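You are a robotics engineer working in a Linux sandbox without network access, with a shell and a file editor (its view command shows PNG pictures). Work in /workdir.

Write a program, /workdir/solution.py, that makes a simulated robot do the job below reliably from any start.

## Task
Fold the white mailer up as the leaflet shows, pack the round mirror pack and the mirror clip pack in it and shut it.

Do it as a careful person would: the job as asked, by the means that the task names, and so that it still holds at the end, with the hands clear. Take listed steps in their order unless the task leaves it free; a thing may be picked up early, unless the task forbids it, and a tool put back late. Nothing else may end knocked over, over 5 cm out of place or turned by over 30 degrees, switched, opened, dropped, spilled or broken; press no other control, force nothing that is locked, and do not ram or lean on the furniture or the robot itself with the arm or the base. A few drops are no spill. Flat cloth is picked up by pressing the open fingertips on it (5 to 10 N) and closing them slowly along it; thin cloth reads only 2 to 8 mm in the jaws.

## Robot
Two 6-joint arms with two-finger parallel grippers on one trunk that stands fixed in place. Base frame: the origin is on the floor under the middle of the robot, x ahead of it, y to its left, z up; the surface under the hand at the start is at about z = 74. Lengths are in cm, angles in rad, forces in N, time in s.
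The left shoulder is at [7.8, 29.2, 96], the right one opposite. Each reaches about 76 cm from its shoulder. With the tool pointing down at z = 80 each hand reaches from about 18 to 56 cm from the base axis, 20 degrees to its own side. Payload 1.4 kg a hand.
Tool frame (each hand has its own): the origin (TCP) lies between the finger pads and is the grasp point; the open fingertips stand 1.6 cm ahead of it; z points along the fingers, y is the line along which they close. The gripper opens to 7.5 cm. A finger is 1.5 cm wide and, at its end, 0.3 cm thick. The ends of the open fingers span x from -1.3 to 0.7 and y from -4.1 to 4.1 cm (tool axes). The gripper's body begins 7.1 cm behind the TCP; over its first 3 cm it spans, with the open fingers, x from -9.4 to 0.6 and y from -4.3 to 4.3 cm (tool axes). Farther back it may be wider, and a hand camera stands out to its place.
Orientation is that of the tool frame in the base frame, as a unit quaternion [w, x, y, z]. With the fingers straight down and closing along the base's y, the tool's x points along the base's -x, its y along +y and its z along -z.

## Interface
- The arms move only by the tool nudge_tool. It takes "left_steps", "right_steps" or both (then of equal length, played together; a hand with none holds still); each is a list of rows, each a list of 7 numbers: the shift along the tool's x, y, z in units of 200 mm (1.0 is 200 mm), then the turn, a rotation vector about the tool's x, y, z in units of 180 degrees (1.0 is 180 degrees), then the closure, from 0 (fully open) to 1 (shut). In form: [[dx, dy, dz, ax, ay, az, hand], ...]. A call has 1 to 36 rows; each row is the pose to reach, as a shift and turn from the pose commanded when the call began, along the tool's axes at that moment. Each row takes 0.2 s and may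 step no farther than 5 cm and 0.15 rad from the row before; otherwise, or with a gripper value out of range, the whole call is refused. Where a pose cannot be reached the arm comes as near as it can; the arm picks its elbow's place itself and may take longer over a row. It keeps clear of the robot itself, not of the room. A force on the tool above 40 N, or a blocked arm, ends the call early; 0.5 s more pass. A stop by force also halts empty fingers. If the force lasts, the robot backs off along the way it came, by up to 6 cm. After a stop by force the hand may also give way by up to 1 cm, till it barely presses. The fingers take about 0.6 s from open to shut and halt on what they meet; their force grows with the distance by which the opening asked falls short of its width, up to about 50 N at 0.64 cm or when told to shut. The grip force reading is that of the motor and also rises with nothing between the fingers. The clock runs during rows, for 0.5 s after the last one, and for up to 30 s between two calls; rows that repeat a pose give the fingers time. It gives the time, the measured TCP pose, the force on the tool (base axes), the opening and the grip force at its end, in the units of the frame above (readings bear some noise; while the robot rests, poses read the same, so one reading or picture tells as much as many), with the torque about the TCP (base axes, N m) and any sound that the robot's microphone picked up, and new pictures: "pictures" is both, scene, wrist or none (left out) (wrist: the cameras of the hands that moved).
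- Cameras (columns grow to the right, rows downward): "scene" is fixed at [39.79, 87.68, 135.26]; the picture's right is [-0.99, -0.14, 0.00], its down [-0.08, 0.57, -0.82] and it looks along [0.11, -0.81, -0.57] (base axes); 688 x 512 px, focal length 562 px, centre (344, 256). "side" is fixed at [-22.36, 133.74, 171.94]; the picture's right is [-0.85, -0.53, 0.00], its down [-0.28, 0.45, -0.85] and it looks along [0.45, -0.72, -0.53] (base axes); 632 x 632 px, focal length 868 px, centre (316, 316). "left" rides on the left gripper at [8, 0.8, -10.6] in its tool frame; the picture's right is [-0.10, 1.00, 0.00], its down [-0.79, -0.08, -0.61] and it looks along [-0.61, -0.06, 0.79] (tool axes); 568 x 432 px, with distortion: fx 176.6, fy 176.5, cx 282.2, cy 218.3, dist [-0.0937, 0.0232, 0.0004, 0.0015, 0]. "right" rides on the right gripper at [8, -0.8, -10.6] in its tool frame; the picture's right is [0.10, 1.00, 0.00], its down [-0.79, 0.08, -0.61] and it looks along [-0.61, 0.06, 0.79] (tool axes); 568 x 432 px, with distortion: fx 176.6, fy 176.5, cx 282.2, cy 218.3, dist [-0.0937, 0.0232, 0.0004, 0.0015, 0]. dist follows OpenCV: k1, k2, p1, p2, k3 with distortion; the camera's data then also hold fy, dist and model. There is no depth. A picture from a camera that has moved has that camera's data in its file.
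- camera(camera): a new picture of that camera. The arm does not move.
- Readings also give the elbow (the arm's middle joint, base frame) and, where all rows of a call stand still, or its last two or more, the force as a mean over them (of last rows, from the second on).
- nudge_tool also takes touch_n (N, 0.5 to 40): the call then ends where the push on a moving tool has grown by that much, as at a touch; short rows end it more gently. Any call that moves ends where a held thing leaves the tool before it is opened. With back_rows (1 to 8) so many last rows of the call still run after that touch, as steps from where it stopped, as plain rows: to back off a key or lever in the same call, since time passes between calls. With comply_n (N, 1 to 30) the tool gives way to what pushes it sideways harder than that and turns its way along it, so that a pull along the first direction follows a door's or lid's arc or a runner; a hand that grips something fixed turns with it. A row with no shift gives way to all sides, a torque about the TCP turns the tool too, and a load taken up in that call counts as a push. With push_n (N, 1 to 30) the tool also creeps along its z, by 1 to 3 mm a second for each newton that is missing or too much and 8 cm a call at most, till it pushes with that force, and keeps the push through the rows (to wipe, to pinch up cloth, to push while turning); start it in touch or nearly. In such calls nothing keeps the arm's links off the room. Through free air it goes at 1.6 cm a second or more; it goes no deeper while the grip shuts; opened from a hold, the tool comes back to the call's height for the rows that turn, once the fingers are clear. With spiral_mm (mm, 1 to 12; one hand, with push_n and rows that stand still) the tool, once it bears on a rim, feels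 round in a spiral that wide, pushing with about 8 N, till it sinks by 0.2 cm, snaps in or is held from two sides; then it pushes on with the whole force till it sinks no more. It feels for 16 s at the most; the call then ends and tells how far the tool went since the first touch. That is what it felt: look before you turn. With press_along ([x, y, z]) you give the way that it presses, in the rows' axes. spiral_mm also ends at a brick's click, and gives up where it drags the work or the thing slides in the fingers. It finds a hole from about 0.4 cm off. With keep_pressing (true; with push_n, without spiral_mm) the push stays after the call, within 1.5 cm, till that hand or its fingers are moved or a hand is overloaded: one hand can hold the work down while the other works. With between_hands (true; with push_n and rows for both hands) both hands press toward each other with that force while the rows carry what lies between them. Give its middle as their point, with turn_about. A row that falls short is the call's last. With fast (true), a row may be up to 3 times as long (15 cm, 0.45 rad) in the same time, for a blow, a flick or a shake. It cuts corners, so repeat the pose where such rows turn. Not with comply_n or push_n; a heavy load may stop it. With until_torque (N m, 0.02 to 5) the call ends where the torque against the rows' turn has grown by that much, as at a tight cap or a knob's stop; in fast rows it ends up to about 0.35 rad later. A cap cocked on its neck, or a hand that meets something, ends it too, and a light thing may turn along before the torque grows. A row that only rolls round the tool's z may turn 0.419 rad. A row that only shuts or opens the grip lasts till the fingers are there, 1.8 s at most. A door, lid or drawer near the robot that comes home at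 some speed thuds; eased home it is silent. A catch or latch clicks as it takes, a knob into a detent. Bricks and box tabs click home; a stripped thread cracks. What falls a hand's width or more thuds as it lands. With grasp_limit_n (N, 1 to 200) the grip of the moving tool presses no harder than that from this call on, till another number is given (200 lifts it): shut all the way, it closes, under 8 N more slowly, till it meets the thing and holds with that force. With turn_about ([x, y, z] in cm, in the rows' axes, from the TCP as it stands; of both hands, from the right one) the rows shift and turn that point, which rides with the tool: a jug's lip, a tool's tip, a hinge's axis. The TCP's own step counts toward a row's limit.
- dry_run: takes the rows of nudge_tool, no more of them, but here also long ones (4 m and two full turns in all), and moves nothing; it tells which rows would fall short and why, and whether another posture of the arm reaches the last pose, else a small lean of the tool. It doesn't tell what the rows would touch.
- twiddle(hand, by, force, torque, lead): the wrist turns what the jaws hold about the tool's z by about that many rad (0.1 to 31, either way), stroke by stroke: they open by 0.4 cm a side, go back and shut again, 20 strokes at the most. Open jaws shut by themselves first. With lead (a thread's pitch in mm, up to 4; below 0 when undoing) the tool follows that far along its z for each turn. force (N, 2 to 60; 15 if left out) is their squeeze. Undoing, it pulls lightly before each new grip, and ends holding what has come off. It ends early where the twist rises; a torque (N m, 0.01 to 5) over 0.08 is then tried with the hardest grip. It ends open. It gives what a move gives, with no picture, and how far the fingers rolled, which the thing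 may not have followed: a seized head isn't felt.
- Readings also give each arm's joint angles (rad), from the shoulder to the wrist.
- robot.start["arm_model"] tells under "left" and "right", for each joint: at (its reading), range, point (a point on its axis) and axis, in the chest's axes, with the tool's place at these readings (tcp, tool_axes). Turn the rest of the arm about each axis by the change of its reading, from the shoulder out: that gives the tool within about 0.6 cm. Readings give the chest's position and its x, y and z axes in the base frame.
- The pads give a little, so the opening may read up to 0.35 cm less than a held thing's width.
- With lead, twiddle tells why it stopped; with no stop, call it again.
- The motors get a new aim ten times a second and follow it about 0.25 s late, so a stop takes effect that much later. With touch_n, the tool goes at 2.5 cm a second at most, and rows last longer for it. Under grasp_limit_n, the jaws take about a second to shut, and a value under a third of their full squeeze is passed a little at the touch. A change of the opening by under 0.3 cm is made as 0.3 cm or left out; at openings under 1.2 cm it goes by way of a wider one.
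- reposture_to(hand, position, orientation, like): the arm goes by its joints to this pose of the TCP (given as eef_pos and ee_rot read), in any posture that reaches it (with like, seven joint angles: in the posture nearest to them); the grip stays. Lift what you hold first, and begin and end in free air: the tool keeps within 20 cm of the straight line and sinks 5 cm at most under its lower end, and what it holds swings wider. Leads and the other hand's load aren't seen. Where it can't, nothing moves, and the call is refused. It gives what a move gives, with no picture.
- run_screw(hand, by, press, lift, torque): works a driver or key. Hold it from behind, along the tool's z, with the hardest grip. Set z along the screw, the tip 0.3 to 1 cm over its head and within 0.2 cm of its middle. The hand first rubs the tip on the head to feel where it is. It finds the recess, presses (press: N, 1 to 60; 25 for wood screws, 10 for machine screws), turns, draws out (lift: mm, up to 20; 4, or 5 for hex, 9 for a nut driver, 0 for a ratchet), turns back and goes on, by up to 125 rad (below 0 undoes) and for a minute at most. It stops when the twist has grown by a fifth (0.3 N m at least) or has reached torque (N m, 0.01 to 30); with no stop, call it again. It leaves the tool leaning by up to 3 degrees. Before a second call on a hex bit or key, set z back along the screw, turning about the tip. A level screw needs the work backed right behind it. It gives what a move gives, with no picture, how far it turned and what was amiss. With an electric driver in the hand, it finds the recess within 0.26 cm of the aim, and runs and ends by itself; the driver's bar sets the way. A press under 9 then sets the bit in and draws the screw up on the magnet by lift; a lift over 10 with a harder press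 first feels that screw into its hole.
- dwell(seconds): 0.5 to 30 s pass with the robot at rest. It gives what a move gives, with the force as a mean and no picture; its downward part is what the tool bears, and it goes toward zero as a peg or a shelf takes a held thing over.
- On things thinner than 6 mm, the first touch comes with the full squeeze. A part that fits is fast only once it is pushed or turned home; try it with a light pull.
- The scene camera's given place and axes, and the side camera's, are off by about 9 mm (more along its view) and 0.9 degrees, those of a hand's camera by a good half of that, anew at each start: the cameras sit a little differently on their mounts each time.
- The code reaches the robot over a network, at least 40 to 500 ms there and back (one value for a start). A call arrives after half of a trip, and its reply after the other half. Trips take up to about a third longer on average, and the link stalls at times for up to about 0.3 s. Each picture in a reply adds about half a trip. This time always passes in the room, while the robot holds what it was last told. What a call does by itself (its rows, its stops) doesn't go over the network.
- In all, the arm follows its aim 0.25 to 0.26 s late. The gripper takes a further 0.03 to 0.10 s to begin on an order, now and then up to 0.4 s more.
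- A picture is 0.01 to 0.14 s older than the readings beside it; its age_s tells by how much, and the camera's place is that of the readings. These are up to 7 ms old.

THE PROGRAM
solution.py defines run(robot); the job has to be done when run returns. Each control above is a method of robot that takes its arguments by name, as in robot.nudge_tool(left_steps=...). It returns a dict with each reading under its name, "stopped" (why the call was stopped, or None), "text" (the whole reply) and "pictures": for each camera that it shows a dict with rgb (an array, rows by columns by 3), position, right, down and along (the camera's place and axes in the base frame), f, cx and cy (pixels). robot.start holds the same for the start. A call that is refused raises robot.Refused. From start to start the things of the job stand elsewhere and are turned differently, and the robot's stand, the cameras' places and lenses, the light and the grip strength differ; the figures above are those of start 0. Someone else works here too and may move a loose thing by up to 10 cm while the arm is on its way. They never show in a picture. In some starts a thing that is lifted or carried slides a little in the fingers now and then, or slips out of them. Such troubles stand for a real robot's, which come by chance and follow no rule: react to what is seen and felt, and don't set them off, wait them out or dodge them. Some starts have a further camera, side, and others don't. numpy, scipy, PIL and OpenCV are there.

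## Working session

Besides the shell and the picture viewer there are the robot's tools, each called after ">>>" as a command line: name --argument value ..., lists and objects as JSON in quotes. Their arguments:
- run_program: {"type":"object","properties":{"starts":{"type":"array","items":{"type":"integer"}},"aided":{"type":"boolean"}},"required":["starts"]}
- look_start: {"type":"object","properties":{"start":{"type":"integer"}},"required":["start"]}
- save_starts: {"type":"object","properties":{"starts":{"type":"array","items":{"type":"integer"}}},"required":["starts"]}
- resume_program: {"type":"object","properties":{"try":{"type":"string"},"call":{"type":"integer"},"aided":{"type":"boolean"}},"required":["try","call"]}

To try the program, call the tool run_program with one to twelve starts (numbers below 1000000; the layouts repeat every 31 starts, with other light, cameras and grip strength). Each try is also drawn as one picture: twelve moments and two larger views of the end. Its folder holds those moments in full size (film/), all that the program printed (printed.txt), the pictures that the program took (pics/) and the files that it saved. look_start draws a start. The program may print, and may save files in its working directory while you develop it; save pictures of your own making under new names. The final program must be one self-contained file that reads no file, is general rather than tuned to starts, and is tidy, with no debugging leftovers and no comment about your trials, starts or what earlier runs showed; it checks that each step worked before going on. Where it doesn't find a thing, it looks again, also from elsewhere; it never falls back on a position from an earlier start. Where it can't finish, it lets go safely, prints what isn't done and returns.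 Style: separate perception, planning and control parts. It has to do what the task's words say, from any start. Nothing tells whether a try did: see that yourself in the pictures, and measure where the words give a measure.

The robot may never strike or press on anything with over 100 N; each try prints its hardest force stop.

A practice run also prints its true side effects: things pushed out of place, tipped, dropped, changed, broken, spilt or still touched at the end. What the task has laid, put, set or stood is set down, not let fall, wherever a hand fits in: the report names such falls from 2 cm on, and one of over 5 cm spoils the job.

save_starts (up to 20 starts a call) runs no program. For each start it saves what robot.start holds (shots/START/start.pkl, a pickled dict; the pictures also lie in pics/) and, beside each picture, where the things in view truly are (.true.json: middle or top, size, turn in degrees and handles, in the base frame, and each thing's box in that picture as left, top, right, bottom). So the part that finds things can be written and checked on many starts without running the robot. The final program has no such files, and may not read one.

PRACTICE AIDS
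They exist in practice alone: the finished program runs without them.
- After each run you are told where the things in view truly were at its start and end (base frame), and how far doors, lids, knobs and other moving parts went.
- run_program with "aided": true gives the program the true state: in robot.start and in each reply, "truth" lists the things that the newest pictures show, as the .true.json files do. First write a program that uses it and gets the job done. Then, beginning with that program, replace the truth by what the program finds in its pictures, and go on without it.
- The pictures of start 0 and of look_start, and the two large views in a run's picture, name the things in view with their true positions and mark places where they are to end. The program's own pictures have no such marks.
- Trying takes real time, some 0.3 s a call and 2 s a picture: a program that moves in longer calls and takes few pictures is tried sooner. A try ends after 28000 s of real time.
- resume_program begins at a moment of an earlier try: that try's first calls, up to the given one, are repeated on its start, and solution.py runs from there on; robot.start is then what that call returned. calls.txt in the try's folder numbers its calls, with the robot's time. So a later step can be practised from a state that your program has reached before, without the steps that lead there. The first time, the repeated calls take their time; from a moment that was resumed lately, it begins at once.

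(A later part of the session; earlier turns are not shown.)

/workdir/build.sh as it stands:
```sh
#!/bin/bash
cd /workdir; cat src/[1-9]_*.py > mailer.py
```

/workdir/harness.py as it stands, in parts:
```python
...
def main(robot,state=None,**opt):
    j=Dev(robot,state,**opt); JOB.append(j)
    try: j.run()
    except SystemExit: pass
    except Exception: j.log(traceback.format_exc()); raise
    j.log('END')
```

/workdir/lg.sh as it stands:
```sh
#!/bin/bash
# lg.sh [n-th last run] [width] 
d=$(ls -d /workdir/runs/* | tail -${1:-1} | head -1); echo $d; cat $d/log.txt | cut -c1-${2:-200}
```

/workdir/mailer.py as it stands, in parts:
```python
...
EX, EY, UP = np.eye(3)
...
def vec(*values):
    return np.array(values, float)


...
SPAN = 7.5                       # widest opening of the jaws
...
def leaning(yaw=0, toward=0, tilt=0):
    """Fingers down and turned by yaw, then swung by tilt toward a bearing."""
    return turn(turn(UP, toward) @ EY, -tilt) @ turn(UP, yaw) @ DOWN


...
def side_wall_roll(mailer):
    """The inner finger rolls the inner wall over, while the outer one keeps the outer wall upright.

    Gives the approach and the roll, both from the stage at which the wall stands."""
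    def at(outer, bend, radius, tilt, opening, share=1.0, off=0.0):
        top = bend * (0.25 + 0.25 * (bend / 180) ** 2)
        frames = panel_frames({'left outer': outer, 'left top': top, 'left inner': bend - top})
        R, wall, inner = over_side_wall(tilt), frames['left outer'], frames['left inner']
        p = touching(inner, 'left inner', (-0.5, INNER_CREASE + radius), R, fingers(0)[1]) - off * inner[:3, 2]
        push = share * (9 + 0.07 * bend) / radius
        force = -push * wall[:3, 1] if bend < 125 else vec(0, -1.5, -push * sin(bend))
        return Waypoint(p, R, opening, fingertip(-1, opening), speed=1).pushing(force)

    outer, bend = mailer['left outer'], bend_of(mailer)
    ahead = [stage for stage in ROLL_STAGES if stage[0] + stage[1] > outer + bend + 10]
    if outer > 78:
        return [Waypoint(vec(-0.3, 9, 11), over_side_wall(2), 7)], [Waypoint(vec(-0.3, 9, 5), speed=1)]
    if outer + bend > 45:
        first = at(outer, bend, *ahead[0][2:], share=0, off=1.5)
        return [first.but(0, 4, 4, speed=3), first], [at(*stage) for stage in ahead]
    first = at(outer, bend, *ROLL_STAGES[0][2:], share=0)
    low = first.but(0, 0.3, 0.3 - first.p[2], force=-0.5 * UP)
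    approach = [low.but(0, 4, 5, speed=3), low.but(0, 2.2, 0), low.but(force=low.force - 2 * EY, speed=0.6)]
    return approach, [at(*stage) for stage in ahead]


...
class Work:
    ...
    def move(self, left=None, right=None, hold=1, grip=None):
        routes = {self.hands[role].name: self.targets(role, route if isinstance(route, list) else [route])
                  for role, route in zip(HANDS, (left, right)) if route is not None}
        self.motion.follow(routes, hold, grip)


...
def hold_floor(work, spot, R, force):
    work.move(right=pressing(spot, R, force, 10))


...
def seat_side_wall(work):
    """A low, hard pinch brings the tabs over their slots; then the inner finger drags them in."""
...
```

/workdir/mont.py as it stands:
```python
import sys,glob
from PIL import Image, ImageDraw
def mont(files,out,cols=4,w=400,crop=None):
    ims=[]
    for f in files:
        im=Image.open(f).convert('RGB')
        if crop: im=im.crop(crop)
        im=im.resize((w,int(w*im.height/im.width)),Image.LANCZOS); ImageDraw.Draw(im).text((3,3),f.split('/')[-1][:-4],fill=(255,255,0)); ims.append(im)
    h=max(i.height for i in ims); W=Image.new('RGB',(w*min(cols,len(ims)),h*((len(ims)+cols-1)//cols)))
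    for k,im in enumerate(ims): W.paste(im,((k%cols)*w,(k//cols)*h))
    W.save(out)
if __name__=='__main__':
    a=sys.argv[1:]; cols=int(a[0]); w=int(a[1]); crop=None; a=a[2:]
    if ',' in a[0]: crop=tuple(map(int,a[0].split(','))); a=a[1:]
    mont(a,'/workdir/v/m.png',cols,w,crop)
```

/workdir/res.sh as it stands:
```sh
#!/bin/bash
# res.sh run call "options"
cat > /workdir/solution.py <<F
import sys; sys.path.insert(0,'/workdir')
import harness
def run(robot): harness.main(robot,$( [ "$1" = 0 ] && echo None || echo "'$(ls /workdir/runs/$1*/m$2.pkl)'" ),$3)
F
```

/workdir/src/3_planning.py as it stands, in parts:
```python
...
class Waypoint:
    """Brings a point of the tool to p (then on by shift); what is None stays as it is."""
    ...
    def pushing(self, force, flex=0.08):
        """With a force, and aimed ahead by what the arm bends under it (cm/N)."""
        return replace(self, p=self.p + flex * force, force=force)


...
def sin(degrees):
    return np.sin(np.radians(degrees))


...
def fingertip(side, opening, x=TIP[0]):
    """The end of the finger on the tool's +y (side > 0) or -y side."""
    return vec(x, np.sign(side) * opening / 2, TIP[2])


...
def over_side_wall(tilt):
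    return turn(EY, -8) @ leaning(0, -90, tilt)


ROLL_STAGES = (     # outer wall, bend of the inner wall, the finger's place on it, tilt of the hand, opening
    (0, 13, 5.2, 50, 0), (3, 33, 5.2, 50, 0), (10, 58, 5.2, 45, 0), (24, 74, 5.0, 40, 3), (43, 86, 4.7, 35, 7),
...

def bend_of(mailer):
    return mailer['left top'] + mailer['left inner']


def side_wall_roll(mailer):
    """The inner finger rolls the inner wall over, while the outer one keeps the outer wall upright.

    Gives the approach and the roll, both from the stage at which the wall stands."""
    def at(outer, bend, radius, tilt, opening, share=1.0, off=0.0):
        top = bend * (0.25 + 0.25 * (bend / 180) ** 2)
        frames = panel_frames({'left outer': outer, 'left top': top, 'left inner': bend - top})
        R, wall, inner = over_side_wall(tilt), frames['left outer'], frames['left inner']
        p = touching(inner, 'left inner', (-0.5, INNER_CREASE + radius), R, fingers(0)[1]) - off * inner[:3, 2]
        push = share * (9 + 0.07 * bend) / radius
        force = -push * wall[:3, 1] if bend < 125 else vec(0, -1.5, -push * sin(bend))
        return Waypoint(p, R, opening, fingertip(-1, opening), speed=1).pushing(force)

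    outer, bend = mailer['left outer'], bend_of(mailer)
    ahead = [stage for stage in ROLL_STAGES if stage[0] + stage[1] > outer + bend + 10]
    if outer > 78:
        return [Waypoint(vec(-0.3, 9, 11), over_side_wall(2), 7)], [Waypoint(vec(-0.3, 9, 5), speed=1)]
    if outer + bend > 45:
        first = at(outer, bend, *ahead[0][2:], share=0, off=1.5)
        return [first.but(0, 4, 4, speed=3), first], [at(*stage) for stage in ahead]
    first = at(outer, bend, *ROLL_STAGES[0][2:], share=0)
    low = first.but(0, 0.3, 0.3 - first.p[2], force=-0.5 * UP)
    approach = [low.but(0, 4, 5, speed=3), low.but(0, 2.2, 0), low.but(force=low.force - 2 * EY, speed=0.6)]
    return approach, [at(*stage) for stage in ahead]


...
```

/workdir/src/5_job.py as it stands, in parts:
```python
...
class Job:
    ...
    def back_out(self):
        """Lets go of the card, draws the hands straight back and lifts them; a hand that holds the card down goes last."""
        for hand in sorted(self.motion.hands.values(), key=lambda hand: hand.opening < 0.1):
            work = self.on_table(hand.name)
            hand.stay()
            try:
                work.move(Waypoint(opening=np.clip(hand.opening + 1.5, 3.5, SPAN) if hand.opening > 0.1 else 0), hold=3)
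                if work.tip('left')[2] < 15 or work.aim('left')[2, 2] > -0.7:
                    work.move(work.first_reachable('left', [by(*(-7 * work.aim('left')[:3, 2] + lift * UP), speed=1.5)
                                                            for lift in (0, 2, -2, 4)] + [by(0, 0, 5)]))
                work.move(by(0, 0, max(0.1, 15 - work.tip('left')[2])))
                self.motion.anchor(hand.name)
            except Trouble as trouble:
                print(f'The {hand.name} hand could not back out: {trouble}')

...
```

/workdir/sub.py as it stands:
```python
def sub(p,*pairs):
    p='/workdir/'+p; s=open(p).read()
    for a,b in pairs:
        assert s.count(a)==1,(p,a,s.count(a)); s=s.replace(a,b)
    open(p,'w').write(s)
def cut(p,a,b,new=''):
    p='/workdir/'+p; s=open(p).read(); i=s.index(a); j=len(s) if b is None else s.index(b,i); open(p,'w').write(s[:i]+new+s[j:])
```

>>> resume_program --try "094_start51" --call 368 --aided true

```text
start 51: the program ran to its end; ended at 1177 s after 47 calls; force stops 0; side effects: none; picture: runs/096_start51/film.png
truly, at the start (base frame, cm): white mailer middle [39.7, 22.3, 74.1], turned -55.0 degrees; round mirror pack middle [35.0, 51.2, 75.0], turned -180.0 degrees; white mailer inside top [40.0, 22.6, 74.3], turned -55.0 degrees; mirror clip pack middle [43.4, -19.6, 75.0], turned -35.0 degrees; white mailer left wall top middle [29.3, 36.9, 74.1], turned to 0.0 degrees (shut 90.0, open 0.0); white mailer left outer wall middle [31.4, 33.9, 74.1], turned to 0.0 degrees (shut 90.0, open 0.0); white mailer left inner wall middle [27.2, 39.9, 74.1], turned to 0.0 degrees (shut 90.0, open 0.0); white mailer left back ear middle [39.9, 39.0, 74.1], turned to 0.0 degrees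 (shut 90.0, open 0.0); white mailer left front ear middle [23.8, 27.6, 74.1], turned to -0.0 degrees (shut 90.0, open 0.0); white mailer left lid wing middle [48.9, 43.9, 74.1], turned to 0.0 degrees (shut 90.0, open 0.0); white mailer back wall middle [47.8, 28.1, 74.1], turned to -0.0 degrees (shut 90.0, open 0.0); white mailer front wall middle [31.5, 16.5, 74.1], turned to 0.0 degrees (shut 90.0, open 0.0); white mailer lid middle [55.8, 33.8, 74.1], turned to 0.0 degrees (shut 90.0, open 0.0); white mailer right outer wall middle [47.9, 10.7, 74.1], turned to 0.0 degrees (shut 90.0, open 0.0); white mailer right back ear middle [55.5, 17.0, 74.1], turned to 0.0 degrees (shut 90.0, open 0.0); white mailer tuck flap middle [63.6, 39.3, 74.1], turned to -0.0 degrees (shut 90.0, open 0.0)
truly, at the end (base frame, cm): white mailer middle [34.0, -9.6, 80.3], turned -111.0 degrees; round mirror pack middle [35.6, 53.1, 75.0], turned 159.0 degrees; white mailer inside top [34.3, -9.7, 80.0], turned -111.0 degrees; mirror clip pack middle [35.4, -43.6, 75.0], turned 19.0 degrees; white mailer right front ear middle [31.9, -19.9, 84.8], turned to 91.9 degrees (shut 90.0, open 0.0); white mailer front wall middle [34.6, -9.9, 87.6], turned to 90.9 degrees (shut 90.0, open 0.0); white mailer right outer wall middle [31.3, -22.8, 81.1], turned to 41.7 degrees (shut 90.0, open 0.0); white mailer right inner wall middle [35.6, -26.4, 83.2], turned to 71.2 degrees (shut 90.0, open 0.0); white mailer right wall top middle [32.4, -26.2, 82.0], turned to -0.9 degrees (shut 90.0, open 0.0); white mailer right back ear middle [34.4, -21.3, 78.0], turned to 84.8 degrees (shut 90.0, open 0.0); white mailer back wall middle [39.2, -11.6, 75.3], turned to 88.5 degrees (shut 90.0, open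 0.0); white mailer left outer wall middle [40.7, -0.6, 81.5], turned to 89.6 degrees (shut 90.0, open 0.0); white mailer left inner wall middle [40.5, -1.2, 81.5], turned to 88.1 degrees (shut 90.0, open 0.0); white mailer left wall top middle [43.5, -2.0, 82.7], turned to 91.3 degrees (shut 90.0, open 0.0); white mailer right lid wing middle [44.0, -26.4, 75.5], turned to -1.2 degrees (shut 90.0, open 0.0); white mailer lid middle [48.2, -15.0, 75.6], turned to -27.4 degrees (shut 90.0, open 0.0)
truly, parts that move: white mailer left wall top turns from 90 (shut) to 0 (open) degrees: 0 at the start, 0 to 91.6 on the way, 91.3 at the end; white mailer left outer wall turns from 90 (shut) to 0 (open) degrees: 0 at the start, 0 to 89.6 on the way, 89.6 at the end; white mailer left inner wall turns from 90 (shut) to 0 (open) degrees: 0 at the start, 0 to 88.1 on the way, 88.1 at the end; white mailer left back ear turns from 90 (shut) to 0 (open) degrees: 0 at the start, 0 to 89.6 on the way, 89.6 at the end; white mailer left front ear turns from 90 (shut) to 0 (open) degrees: -0 at the start, -0 to -0 on the way, -0 at the end; white mailer left lid wing turns from 90 (shut) to 0 (open) degrees: 0 at the start, 0 to 16 on the way, 16 at the end; white mailer back wall turns from 90 (shut) to 0 (open) degrees: -0 at the start, -0 to 88.6 on the way, 88.5 at the end; white mailer front wall turns from 90 (shut) to 0 (open) degrees: 0 at the start, 0 to 91.2 on the way, 90.9 at the end
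Trouble with closing the right wall: the inner wall did not go down
Trouble with closing the right wall: the inner wall did not go down
Gave up (the mailer is lost from sight). Not done: folding the tray, packing, shutting the lid.
```

```bash
cd /workdir; ./lg.sh
```

```text
/workdir/runs/096_start51
[373 1019]    (40.3 -0.0 -0.2)  
[373 1019] == closing the right wall 2
[374 1027]     . r [-0.1 -5.5  0.3] err [-0.1  0.   0.3] F [ 2.  1. 21.] o 0.07
[375 1031]     . l [-0.2 20.5  7.6] err [-0.   0.4 -0.3] F [1. 1. 2.] o 6.99
[376 1036]     . l [-0.7  9.1  4.9] err [-0.2 -0.7  2.3] rot [-3.  1.  0.] F [-6.  7. 14.] o 4.29
[376 1036] PRINT Trouble with closing the right wall: the inner wall did not go down
[377 1038]     . l [39.7  8.7  4.5] err [ 0.2 -0.4 -0.3] F [-3.  2. -0.] o 5.77
[378 1039]     . l [38.8 10.6 11.8] err [ 0.  -0.1  0.2] F [-2. -1. -3.] o 5.77
[379 1041]     . l [38.8 10.6 15. ] err [ 0.1 -0.1  0.2] F [-1. -1. -2.] o 5.77
[380 1042]     . l [40.2  5.3  0.5] err [ 0.  -0.2  0.2] F [1. 1. 6.] o 0.07
[381 1044]     . l [40.2  7.8  7. ] err [-0.  -0.1  0.1] F [-0.  1. -2.] o 0.07
[382 1046]     . l [40.5  7.8 15.3] err [ 0.3 -0.1  0.4] F [-1. -0. -2.] o 0.07
[387 1050]    (40.3 0.1 -0.2) rt=38 ri=39 
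[387 1050] == closing the right wall 3
[388 1060]     . r [-0.1 -5.4  0.3] err [-0.1  0.1  0.3] F [ 0.  0. 21.] o 0.07
[389 1063]     . l [-0.1 18.8  7.9] err [ 0.1  0.2 -0.2] F [1. 1. 3.] o 7.03
[390 1068]     . l [-0.7  9.2  4.8] err [-0.2 -0.6  2.3] rot [-5.  2.  0.] F [-7.  9. 13.] o 4.66
[390 1068] PRINT Trouble with closing the right wall: the inner wall did not go down
[391 1069]     . l [39.8  8.8  4.3] err [ 0.2 -0.3 -0.5] F [-2.  0. -0.] o 6.18
[392 1072]     . l [39.6  9.6 10.6] err [ 0.8 -1.3 -1. ] rot [-2. -1.  1.] F [  4.  -4. -10.] o 6.33
[393 1073]     . l [39.8  9.  13.9] err [ 1.  -1.9 -2.1] rot [-4. -0.  1.] F [  2.  -6. -16.] o 6.36
[394 1075]     . l [40.2  5.7  1.6] err [ 0.1 -0.1 -0.2] F [-0.  0.  2.] o 0.07
[395 1076]     . l [40.2  7.9  8.5] err [ 0.  -0.1  0.1] F [-0.  0. -3.] o 0.07
[396 1078]     . l [40.3  7.9 15.2] err [ 0.1 -0.1  0.3] F [-0.  0. -3.] o 0.07
[401 1082]    LOST | TRUE ro=45 rbend=116 off(3.5 12.3 1.8) TILT 34 27s
[406 1112]    LOST | TRUE ro=25 rbend=109 off(0.6 20.8 7.4) TILT 61 28s
[411 1143]    LOST | TRUE rbend=110 off(-0.1 15.4 20.7) TILT 43 27s
[411 1143] PRINT Gave up (the mailer is lost from sight). Not done: folding the tray, packing, shutting the lid.
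[415 1177] END
```

```bash
cd /workdir && cat > solution.py <<'E'
import sys; sys.path.insert(0,'/workdir')
import harness, mailer as M
from mailer import *
def csw(work, mailer):
    hold_floor(work, (0, -5.5), leaning(90, 90, 20), 14)
    approach, roll = side_wall_roll(mailer)
    work.move(approach, grip=30)
    for w in roll: work.move(w)
    raise SystemExit
M.close_side_wall=csw
def run(robot): harness.main(robot,'/workdir/runs/094_start51/m368.pkl',steps=1,verbose='closing the',deep=('side','scene','right','left'))
E
```

```text
(no output)
```

>>> resume_program --try "094_start51" --call 368 --aided true

```text
start 51: the program ran to its end; ended at 1049 s after 45 calls; force stops 0; side effects: mailer is still touched; mailer right side is still touched; mailer right inner is still touched; picture: runs/097_start51/film.png
truly, at the start (base frame, cm): white mailer middle [39.7, 22.3, 74.1], turned -55.0 degrees; round mirror pack middle [35.0, 51.2, 75.0], turned -180.0 degrees; white mailer inside top [40.0, 22.6, 74.3], turned -55.0 degrees; mirror clip pack middle [43.4, -19.6, 75.0], turned -35.0 degrees; white mailer left wall top middle [29.3, 36.9, 74.1], turned to 0.0 degrees (shut 90.0, open 0.0); white mailer left outer wall middle [31.4, 33.9, 74.1], turned to 0.0 degrees (shut 90.0, open 0.0); white mailer left inner wall middle [27.2, 39.9, 74.1], turned to 0.0 degrees (shut 90.0, open 0.0); white mailer left back ear middle [39.9, 39.0, 74.1], turned to 0.0 degrees (shut 90.0, open 0.0); white mailer left front ear middle [23.8, 27.6, 74.1], turned to -0.0 degrees (shut 90.0, open 0.0); white mailer left lid wing middle [48.9, 43.9, 74.1], turned to 0.0 degrees (shut 90.0, open 0.0); white mailer back wall middle [47.8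, 28.1, 74.1], turned to -0.0 degrees (shut 90.0, open 0.0); white mailer front wall middle [31.5, 16.5, 74.1], turned to 0.0 degrees (shut 90.0, open 0.0); white mailer lid middle [55.8, 33.8, 74.1], turned to 0.0 degrees (shut 90.0, open 0.0); white mailer right outer wall middle [47.9, 10.7, 74.1], turned to 0.0 degrees (shut 90.0, open 0.0); white mailer right back ear middle [55.5, 17.0, 74.1], turned to 0.0 degrees (shut 90.0, open 0.0); white mailer tuck flap middle [63.6, 39.3, 74.1], turned to -0.0 degrees (shut 90.0, open 0.0)
truly, at the end (base frame, cm): white mailer middle [39.2, -0.6, 74.1], turned -92.0 degrees; round mirror pack middle [35.6, 53.1, 75.0], turned 159.0 degrees; white mailer inside top [39.6, -0.6, 74.3], turned -92.0 degrees; mirror clip pack middle [35.4, -43.6, 75.0], turned 19.0 degrees; white mailer right inner wall middle [39.0, -9.8, 78.4], turned to 136.2 degrees (shut 90.0, open 0.0); white mailer right outer wall middle [38.9, -11.4, 77.5], turned to 90.4 degrees (shut 90.0, open 0.0); white mailer right front ear middle [35.3, -11.0, 77.3], turned to 90.0 degrees (shut 90.0, open 0.0); white mailer right wall top middle [38.9, -11.2, 81.2], turned to 20.9 degrees (shut 90.0, open 0.0); white mailer left inner wall middle [39.5, 9.6, 77.5], turned to 87.8 degrees (shut 90.0, open 0.0); white mailer left outer wall middle [39.5, 10.3, 77.5], turned to 89.6 degrees (shut 90.0, open 0.0); white mailer right back ear middle [42.7, -11.2, 77.5], turned to 90.1 degrees (shut 90.0, open 0.0); white mailer left wall top middle [39.5, 9.9, 80.8], turned to 91.6 degrees (shut 90.0, open 0.0); white mailer front wall middle [32.6, -0.4, 77.5], turned to 90.9 degrees (shut 90.0, open 0.0); white mailer back wall middle [46.0, -0.8, 77.5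], turned to 87.9 degrees (shut 90.0, open 0.0); white mailer right lid wing middle [49.3, -13.1, 86.4], turned to -1.3 degrees (shut 90.0, open 0.0); white mailer left lid wing middle [49.4, 11.3, 86.8], turned to 16.0 degrees (shut 90.0, open 0.0)
truly, parts that move: white mailer left wall top turns from 90 (shut) to 0 (open) degrees: 0 at the start, 0 to 91.6 on the way, 91.6 at the end; white mailer left outer wall turns from 90 (shut) to 0 (open) degrees: 0 at the start, 0 to 89.6 on the way, 89.6 at the end; white mailer left inner wall turns from 90 (shut) to 0 (open) degrees: 0 at the start, 0 to 87.8 on the way, 87.8 at the end; white mailer left back ear turns from 90 (shut) to 0 (open) degrees: 0 at the start, 0 to 89.6 on the way, 89.6 at the end; white mailer left front ear turns from 90 (shut) to 0 (open) degrees: -0 at the start, -0 to -0 on the way, -0 at the end; white mailer left lid wing turns from 90 (shut) to 0 (open) degrees: 0 at the start, 0 to 16 on the way, 16 at the end; white mailer back wall turns from 90 (shut) to 0 (open) degrees: -0 at the start, -0 to 87.9 on the way, 87.9 at the end; white mailer front wall turns from 90 (shut) to 0 (open) degrees: 0 at the start, 0 to 90.9 on the way, 90.9 at the end
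```

```bash
cd /workdir; ./lg.sh; d=$(ls -d runs/097*); python mont.py 3 530 $(ls $d/pics/*_right.png | tail -5) $(ls $d/pics/*_left.png | tail -1)
```

```text
/workdir/runs/097_start51
[373 1019]    (40.3 -0.0 -0.2)  
[373 1019] == closing the right wall 2
[378 1027]     . r [-0.1 -5.5  0.3] err [-0.1 -0.   0.3] F [ 1.  0. 20.] o 0.07 >>  
[383 1032]     . l [-0.2 20.4  7.6] err [-0.   0.3 -0.2] F [0. 1. 3.] o 6.99 >>  
[388 1035]     . l [-0.5 15.6  6.7] err [-0.3 -0.3 -0.4] F [1. 1. 4.] o 6.99 >>  rbe=85 ro=47 rt=2 ri=84
[393 1038]     . l [-0.7 12.7  6.2] err [-0.5 -0.1 -0.6] F [-5.  1.  1.] o 7.29 >>  rbe=87 ro=60 rt=4 ri=98
[398 1041]     . l [-0.8  9.4  5.2] err [-0.4  0.8 -0.9] rot [2. 1. 0.] F [-7.  4.  2.] o 5.33 >>  rbe=88 ro=75 rt=5 ri=110
[403 1043]     . l [-0.6  9.   4.3] err [-0.2  0.5  0.2] F [-5.  5.  7.] o 4.77 >>  f=91 rfe=100 rbe=89 ro=85 rt=6 ri=120
[408 1045]     . l [-0.6  8.9  2.9] err [-0.1  0.  -0. ] F [-5.  5.  4.] o 3.55 >>  rfe=92 rbe=90 ro=90 rt=7 ri=135
[413 1048]     . l [-0.5  9.4  2.6] err [-0.  -0.4  0.1] F [-5.  3.  2.] o 2.37 >>  rfe=90 rt=21 ri=136
[413 1048] END
```

View /workdir/v/m.png

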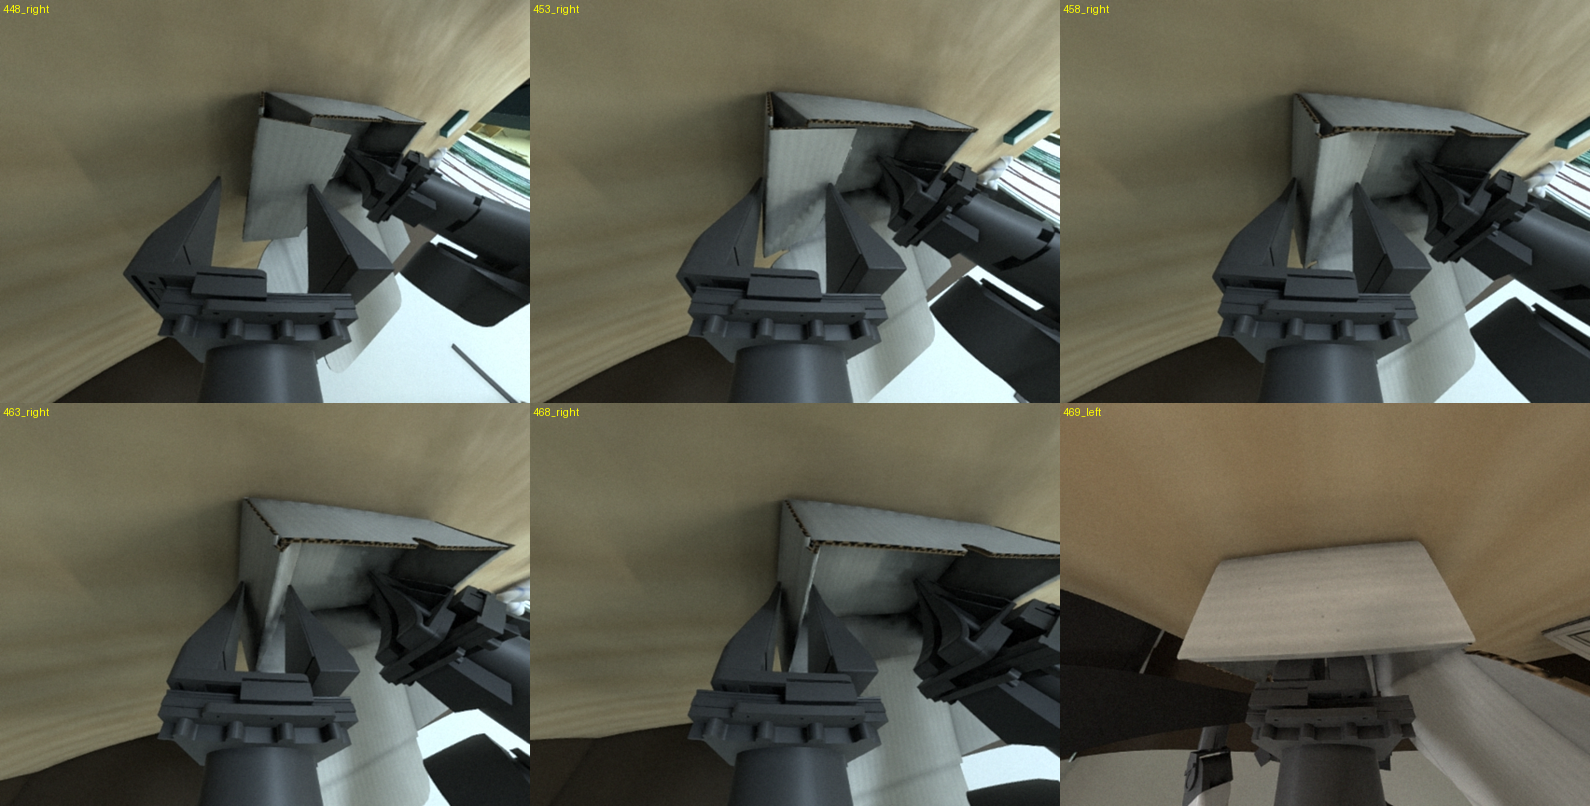

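```bash
cd /workdir && python - <<'E'
from sub import *
cut('src/3_planning.py',"ROLL_STAGES = (","def bend_of",'''# Outer wall, bend of the inner wall, the finger's place on it, tilt of the hand, opening, push on the outer wall.
# The outer wall stands upright before the inner one goes down, which would else land on the ears.
ROLL_STAGES = ((0, 13, 5.2, 50, 0, 0), (3, 33, 5.2, 50, 0, 0), (10, 58, 5.2, 45, 0, 0), (24, 74, 5, 40, 3, 0),
               (43, 86, 4.7, 35, 7, 0), (62, 90, 4.7, 30, 7.4, 0), (88, 86, 4.7, 28, 5.6, 4), (88, 100, 4.7, 26, 5.4, 4),
               (88, 120, 4.8, 22, 4.8, 3), (88, 142, 4.8, 17, 3.7, 1.5), (86, 163, 4.6, 10, 2.3, 1.5))


''')
sub('src/3_planning.py',
("def at(outer, bend, radius, tilt, opening, share","def at(outer, bend, radius, tilt, opening, inward, share"),
("""        force = -push * wall[:3, 1] if bend < 125 else vec(0, -1.5, -push * sin(bend))
        return Waypoint(p, R, opening, fingertip(-1, opening), speed=1).pushing(force)
""","""        force = -push * (wall[:3, 1] if bend < 125 else sin(bend) * UP) - share * inward * EY
        return Waypoint(p, R, opening, fingertip(-1, opening), speed=0.5 if inward else 1).pushing(force)
"""),
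("""    ahead = [stage for stage in ROLL_STAGES if stage[0] + stage[1] > outer + bend + 10]
    if outer > 78:
        return [Waypoint(vec(-0.3, 9, 11), over_side_wall(2), 7)], [Waypoint(vec(-0.3, 9, 5), speed=1)]
""","""    ahead = [stage for stage in ROLL_STAGES if stage[0] + stage[1] > outer + bend + 10 or stage[0] > 80]
    if outer > 78:
        return [Waypoint(vec(-0.3, 9, 11), over_side_wall(2), 7)], [Waypoint(vec(-0.3, 9, 5), speed=1)]
"""))
sub('src/5_job.py',
("work.move(Waypoint(opening=np.clip(hand.opening + 1.5, 3.5, SPAN) if hand.opening > 0.1 else 0), hold=3)",
 "work.move(Waypoint(opening=0 if hand.opening < 0.1 else 3.5 if hand.opening < 1 else SPAN), hold=4)"))
E
./build.sh; ./res.sh 094 368 "steps=2,stop_at='pressing',verbose=' right wall'"
```

```text
(no output)
```

>>> resume_program --try "094_start51" --call 368 --aided true

```text
start 51: the program ran to its end; ended at 1112 s after 40 calls; force stops 0; side effects: none; picture: runs/098_start51/film.png
truly, at the start (base frame, cm): white mailer middle [39.7, 22.3, 74.1], turned -55.0 degrees; round mirror pack middle [35.0, 51.2, 75.0], turned -180.0 degrees; white mailer inside top [40.0, 22.6, 74.3], turned -55.0 degrees; mirror clip pack middle [43.4, -19.6, 75.0], turned -35.0 degrees; white mailer left wall top middle [29.3, 36.9, 74.1], turned to 0.0 degrees (shut 90.0, open 0.0); white mailer left outer wall middle [31.4, 33.9, 74.1], turned to 0.0 degrees (shut 90.0, open 0.0); white mailer left inner wall middle [27.2, 39.9, 74.1], turned to 0.0 degrees (shut 90.0, open 0.0); white mailer left back ear middle [39.9, 39.0, 74.1], turned to 0.0 degrees (shut 90.0, open 0.0); white mailer left front ear middle [23.8, 27.6, 74.1], turned to -0.0 degrees (shut 90.0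, open 0.0); white mailer left lid wing middle [48.9, 43.9, 74.1], turned to 0.0 degrees (shut 90.0, open 0.0); white mailer back wall middle [47.8, 28.1, 74.1], turned to -0.0 degrees (shut 90.0, open 0.0); white mailer front wall middle [31.5, 16.5, 74.1], turned to 0.0 degrees (shut 90.0, open 0.0); white mailer lid middle [55.8, 33.8, 74.1], turned to 0.0 degrees (shut 90.0, open 0.0); white mailer right outer wall middle [47.9, 10.7, 74.1], turned to 0.0 degrees (shut 90.0, open 0.0); white mailer right back ear middle [55.5, 17.0, 74.1], turned to 0.0 degrees (shut 90.0, open 0.0); white mailer tuck flap middle [63.6, 39.3, 74.1], turned to -0.0 degrees (shut 90.0, open 0.0)
truly, at the end (base frame, cm): white mailer middle [39.2, -0.6, 74.1], turned -92.0 degrees; round mirror pack middle [35.6, 53.1, 75.0], turned 159.0 degrees; white mailer inside top [39.6, -0.6, 74.3], turned -92.0 degrees; mirror clip pack middle [35.4, -43.6, 75.0], turned 19.0 degrees; white mailer right wall top middle [38.8, -15.7, 79.7], turned to 29.0 degrees (shut 90.0, open 0.0); white mailer right inner wall middle [38.9, -12.6, 81.2], turned to 78.5 degrees (shut 90.0, open 0.0); white mailer left wall top middle [39.5, 9.9, 80.8], turned to 91.5 degrees (shut 90.0, open 0.0); white mailer right front ear middle [35.3, -10.8, 77.4], turned to 92.9 degrees (shut 90.0, open 0.0); white mailer right outer wall middle [38.9, -13.5, 76.8], turned to 51.5 degrees (shut 90.0, open 0.0); white mailer left outer wall middle [39.5, 10.3, 77.5], turned to 89.6 degrees (shut 90.0, open 0.0); white mailer left lid wing middle [49.4, 11.3, 86.8], turned to 16.0 degrees (shut 90.0, open 0.0); white mailer left inner wall middle [39.5, 9.5, 77.5], turned to 87.9 degrees (shut 90.0, open 0.0);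 white mailer right lid wing middle [49.3, -13.1, 86.4], turned to -1.2 degrees (shut 90.0, open 0.0); white mailer right back ear middle [42.7, -11.4, 77.5], turned to 85.7 degrees (shut 90.0, open 0.0); white mailer front wall middle [32.6, -0.4, 77.5], turned to 90.4 degrees (shut 90.0, open 0.0); white mailer lid middle [49.5, -0.9, 86.4], turned to -30.0 degrees (shut 90.0, open 0.0)
truly, parts that move: white mailer left wall top turns from 90 (shut) to 0 (open) degrees: 0 at the start, 0 to 91.6 on the way, 91.5 at the end; white mailer left outer wall turns from 90 (shut) to 0 (open) degrees: 0 at the start, 0 to 89.6 on the way, 89.6 at the end; white mailer left inner wall turns from 90 (shut) to 0 (open) degrees: 0 at the start, 0 to 87.9 on the way, 87.9 at the end; white mailer left back ear turns from 90 (shut) to 0 (open) degrees: 0 at the start, 0 to 89.6 on the way, 89.6 at the end; white mailer left front ear turns from 90 (shut) to 0 (open) degrees: -0 at the start, -0 to -0 on the way, -0 at the end; white mailer left lid wing turns from 90 (shut) to 0 (open) degrees: 0 at the start, 0 to 16 on the way, 16 at the end; white mailer back wall turns from 90 (shut) to 0 (open) degrees: -0 at the start, -0 to 88.1 on the way, 88.1 at the end; white mailer front wall turns from 90 (shut) to 0 (open) degrees: 0 at the start, 0 to 90.4 on the way, 90.4 at the end
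Trouble with closing the right wall: the inner wall did not go down
```

```bash
cd /workdir; ./lg.sh
```

```text
/workdir/runs/098_start51
[373 1019]    (40.3 -0.0 -0.2)  
[373 1019] == closing the right wall 2
[374 1027]     . r [-0.1 -5.5  0.3] err [-0.1 -0.   0.3] F [-2. -1. 20.] o 0.07
[375 1031]     . l [-0.2 20.5  7.6] err [ 0.   0.4 -0.2] F [1. 0. 2.] o 6.99
[376 1039]   ! stopped in row 33 (right hand): the held thing left the tool; the commanded pose is now the measured one
[376 1039]   STOP stopped in row 33 (right hand): the held thing left the tool; the commanded pose is now the measured one
[377 1040]     . l [-0.5  9.5  2.8] err [-0.  -0.3  0.3] F [ 1. -0. -2.] o 2.29
[378 1042]     . l [-0.1  9.2  1.4] err [ 0.2 -0.9  0.5] rot [-2. -1. -0.] F [ 0. -1.  4.] o 3.4
[379 1046]     . l [-0.  10.3  1.2] err [ 0.3 -0.2  0.3] F [ 5. -6. -0.] o 0.85
[380 1049]     . l [-0.1 10.7  1.1] err [0.2 0.2 0.2] F [-1. -8. 10.] o 0.85
[381 1050]     . l [-0.2 10.9  0.2] err [ 0.1  0.4 -0.7] F [ 0. -6.  6.] o 1.33
[382 1053]     . l [-0.2 10.9 -0.1] err [ 0.1  0.4 -0.5] F [-2. -6. 18.] o 1.29
[383 1057]     . l [-0.1  9.8  9.6] err [-0.1 -0.4  0.1] F [ 0.  0. -4.] o 3.0
[384 1061]     . l [-0.1  9.8  9.6] err [-0.1 -0.4  0.1] F [ 1. -1. -3.] o 0.0
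[385 1065]     . l [-0.3  9.9  6.6] err [-0.3 -0.3 -0.5] F [ 2.  1. 23.] o 0.0
[386 1067]     . l [-0.   9.7 11.4] err [-0.  -0.5  0.3] F [-1.  1. -3.] o 0.0
[387 1070]     . r [-0.1 -5.1 10. ] err [-0.1  0.4 -0. ] F [ 0.  0. -3.] o 0.07
[394 1076]    (40.3 0.0 -0.2) ro=51 rt=56 ri=56 
[394 1076] == closing the right wall 3
[395 1086]     . r [-0.1 -5.6  0.3] err [-0.1 -0.1  0.3] F [ 1. -0. 21.] o 0.07
[396 1091]     . l [-0.3 13.6  7.6] err [ 0.1  0.2 -0.1] F [1. 0. 3.] o 5.66
[397 1097]     . l [0.6 6.5 6.3] err [ 1.1 -3.3  3.8] rot [-8. -2. -0.] F [-5.  2. 16.] o 2.22
[397 1097] PRINT Trouble with closing the right wall: the inner wall did not go down
[398 1099]     . l [40.9  4.2  7.4] err [ 0.  -2.3  1.1] rot [-4. -0. -1.] F [-2. -4.  5.] o 7.47
[399 1100]     . l [39.6  8.3 13.1] err [-0.1 -0.4  0.2] F [-0.  0. -3.] o 7.51
[400 1102]     . l [39.6  8.3 15. ] err [-0.1 -0.4  0.3] F [-0. -1. -3.] o 7.51
[401 1104]     . l [40.3  5.5  0.5] err [ 0.1 -0.1  0.2] F [-2.  1.  7.] o 0.07
[402 1105]     . l [40.3  7.9  7. ] err [ 0.1 -0.   0.1] F [-2.  0. -3.] o 0.07
[403 1107]     . l [40.5  7.8 15.3] err [ 0.3 -0.1  0.4] F [-0. -0. -3.] o 0.07
[408 1111]    (40.4 0.1 -0.3) ri=51 
[408 1111] END
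```

```bash
cd /workdir && python - <<'E'
from sub import *
sub('src/3_planning.py',
("""    ahead = [stage for stage in ROLL_STAGES if stage[0] + stage[1] > outer + bend + 10 or stage[0] > 80]
""","""    ahead = [(stage[0], max(stage[1], bend + 6), *stage[2:]) for stage in ROLL_STAGES if stage[0] > outer + 2]
"""),
("""        first = at(outer, bend, *ahead[0][2:], share=0, off=1.5)
""","""        first = at(outer, bend, *ahead[0][2:4], 7.4 * (outer > 20), 0, share=0, off=1.5)
"""))
E
./build.sh; cat > solution.py <<'E'
import sys; sys.path.insert(0,'/workdir')
import harness, mailer as M
from mailer import *
def csw(work, mailer):
    hold_floor(work, (0, -5.5), leaning(90, 90, 20), 14)
    approach, roll = side_wall_roll(mailer)
    work.move(approach, grip=30)
    for w in roll: work.move(w)
    seat_side_wall(work)
    raise SystemExit
M.close_side_wall=csw
def run(robot): harness.main(robot,'/workdir/runs/091_start51/m302.pkl',steps=1,verbose='closing the',deep=('side','right'))
E
```

```text
(no output)
```

>>> resume_program --try "091_start51" --call 302 --aided true

```text
start 51: the program ran to its end; ended at 891 s after 60 calls; force stops 0; side effects: mailer is still touched; picture: runs/099_start51/film.png
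truly, at the start (base frame, cm): white mailer middle [39.7, 22.3, 74.1], turned -55.0 degrees; round mirror pack middle [35.0, 51.2, 75.0], turned -180.0 degrees; white mailer inside top [40.0, 22.6, 74.3], turned -55.0 degrees; mirror clip pack middle [43.4, -19.6, 75.0], turned -35.0 degrees; white mailer left wall top middle [29.3, 36.9, 74.1], turned to 0.0 degrees (shut 90.0, open 0.0); white mailer left outer wall middle [31.4, 33.9, 74.1], turned to 0.0 degrees (shut 90.0, open 0.0); white mailer left inner wall middle [27.2, 39.9, 74.1], turned to 0.0 degrees (shut 90.0, open 0.0); white mailer left back ear middle [39.9, 39.0, 74.1], turned to 0.0 degrees (shut 90.0, open 0.0); white mailer left front ear middle [23.8, 27.6, 74.1], turned to -0.0 degrees (shut 90.0, open 0.0); white mailer left lid wing middle [48.9, 43.9, 74.1], turned to 0.0 degrees (shut 90.0, open 0.0); white mailer back wall middle [47.8, 28.1, 74.1], turned to -0.0 degrees (shut 90.0, open 0.0); white mailer front wall middle [31.5, 16.5, 74.1], turned to 0.0 degrees (shut 90.0, open 0.0); white mailer lid middle [55.8, 33.8, 74.1], turned to 0.0 degrees (shut 90.0, open 0.0); white mailer right outer wall middle [47.9, 10.7, 74.1], turned to 0.0 degrees (shut 90.0, open 0.0); white mailer right back ear middle [55.5, 17.0, 74.1], turned to 0.0 degrees (shut 90.0, open 0.0); white mailer tuck flap middle [63.6, 39.3, 74.1], turned to -0.0 degrees (shut 90.0, open 0.0)
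truly, at the end (base frame, cm): white mailer middle [39.2, -0.7, 74.1], turned -91.0 degrees; round mirror pack middle [35.6, 53.1, 75.0], turned 159.0 degrees; white mailer inside top [39.6, -0.7, 74.3], turned -91.0 degrees; mirror clip pack middle [35.4, -43.6, 75.0], turned 19.0 degrees; white mailer left inner wall middle [39.3, 9.4, 77.5], turned to 87.1 degrees (shut 90.0, open 0.0); white mailer right wall top middle [39.0, -11.2, 80.9], turned to 82.4 degrees (shut 90.0, open 0.0); white mailer left outer wall middle [39.3, 10.1, 77.5], turned to 89.6 degrees (shut 90.0, open 0.0); white mailer left front ear middle [35.6, 9.8, 77.4], turned to 89.6 degrees (shut 90.0, open 0.0); white mailer left wall top middle [39.3, 9.8, 80.8], turned to 92.3 degrees (shut 90.0, open 0.0); white mailer right inner wall middle [39.0, -10.9, 77.6], turned to 96.9 degrees (shut 90.0, open 0.0); white mailer right outer wall middle [39.0, -11.6, 77.5], turned to 89.6 degrees (shut 90.0, open 0.0); white mailer right front ear middle [35.3, -11.2, 77.4], turned to 89.6 degrees (shut 90.0, open 0.0); white mailer right back ear middle [42.7, -11.3, 77.4], turned to 89.6 degrees (shut 90.0, open 0.0); white mailer front wall middle [32.5, -0.6, 77.5], turned to 89.0 degrees (shut 90.0, open 0.0); white mailer back wall middle [45.9, -0.8, 77.5], turned to 88.8 degrees (shut 90.0, open 0.0); white mailer right lid wing middle [49.4, -13.1, 86.4], turned to -1.5 degrees (shut 90.0, open 0.0)
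truly, parts that move: white mailer left wall top turns from 90 (shut) to 0 (open) degrees: 0 at the start, 0 to 92.7 on the way, 92.3 at the end; white mailer left outer wall turns from 90 (shut) to 0 (open) degrees: 0 at the start, 0 to 89.6 on the way, 89.6 at the end; white mailer left inner wall turns from 90 (shut) to 0 (open) degrees: 0 at the start, 0 to 87.1 on the way, 87.1 at the end; white mailer left back ear turns from 90 (shut) to 0 (open) degrees: 0 at the start, 0 to 89.6 on the way, 89.6 at the end; white mailer left front ear turns from 90 (shut) to 0 (open) degrees: -0 at the start, -0 to 89.6 on the way, 89.6 at the end; white mailer left lid wing turns from 90 (shut) to 0 (open) degrees: 0 at the start, 0 to 16 on the way, 16 at the end; white mailer back wall turns from 90 (shut) to 0 (open) degrees: -0 at the start, -0 to 88.8 on the way, 88.8 at the end; white mailer front wall turns from 90 (shut) to 0 (open) degrees: 0 at the start, 0 to 89 on the way, 89 at the end
```

```bash
cd /workdir; ./lg.sh
```

```text
/workdir/runs/099_start51
[307 832]    (40.2 -0.1 0.5)  
[307 832] == closing the right wall 
[310 840]     . r [-0.2 -5.5  0.3] err [-0.2  0.   0.3] F [-0.  0. 20.] o 0.07 >>  
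[313 845]     . l [-0.6 23.6  0.2] err [-0.1 -0.4 -0.1] F [ 4.  4. -4.] o 0.0 >>  rt=1 ri=16
[316 847]     . l [-0.6 22.6  3.1] err [-0.1 -0.2  0.2] F [ 5.  4. -2.] o 0.0 >>  ro=6 rt=6 ri=24
[319 850]     . l [-0.4 20.1  6.3] err [ 0.1 -0.2  0. ] F [ 5.  5. -2.] o 0.0 >>  ro=18 rt=12 ri=33
[322 852]     . l [-0.3 17.7  7.6] err [ 0.  -0.3  0.3] F [ 4.  3. -1.] o 3.0 >>  f=87 rfe=83 ro=37 rt=14 ri=40
[325 854]     . l [-0.5 15.6  6.8] err [-0.3 -0.3 -0.2] F [ 4.  1. -0.] o 7.03 >>  rfe=88 rbe=88 ro=71 rt=6 ri=26
[328 856]     . l [-0.8 13.   6.7] err [-0.6 -0.  -0.4] F [-2.  4. -0.] o 7.33 >>  rfe=90 rbe=90 ro=90 rt=7
[331 860]     . l [-0.6  8.1  6.8] err [-0.2 -0.2  0.1] F [-7.  7.  5.] o 5.59 >>  rt=39 ri=41
[334 862]     . l [-0.5  8.1  6. ] err [-0.2  0.   0.4] F [-7.  7.  6.] o 5.33 >>  rt=46 ri=46
[337 864]     . l [-0.5  8.3  4.3] err [-0.1  0.1  0.2] F [-5.  6.  6.] o 4.81 >>  rt=68 ri=49
[338 866]   ! stopped in row 4 (right hand): the held thing left the tool; the commanded pose is now the measured one
[338 866]   STOP stopped in row 4 (right hand): the held thing left the tool; the commanded pose is now the measured one
[341 867]     . l [-0.4  8.9  3.2] err [-0.   0.   0.2] F [-1.  0.  1.] o 3.63 >>  rt=89 ri=51
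[344 870]     . l [-0.4  9.5  2.8] err [ 0.  -0.3  0.3] F [-5.  4.  4.] o 2.26 >>  rt=99 ri=60
[347 872]     . l [-0.2  9.2  1.3] err [ 0.1 -0.9  0.4] rot [-2. -0.  0.] F [ 0. -1.  4.] o 3.4 >>  ro=89 rt=98 ri=58
[350 877]     . l [-0.1 10.3  1.3] err [ 0.2 -0.2  0.4] F [ 5. -4. -1.] o 0.89 >>  ro=90 rt=71 ri=109
[353 880]     . l [-0.2 10.7  1.2] err [0.1 0.2 0.3] F [ 0. -7. 11.] o 0.89 >>  
[354 881]   ! heard: click, click
[356 881]     . l [-0.2 10.9  0.4] err [ 0.1  0.4 -0.5] F [ 0. -6.  5.] o 1.33 >>  f=88 b=88 rt=82 ri=98
[359 886]     . l [-0.2 10.9 -0.1] err [ 0.1  0.4 -0.5] F [-0. -6. 18.] o 1.33 >>  rt=82
[362 890]     . l [-0.2 10.   9.4] err [-0.2 -0.2 -0.1] F [-1.  0. -3.] o 3.0 >>  ri=97 l=-31
[362 890] END
```

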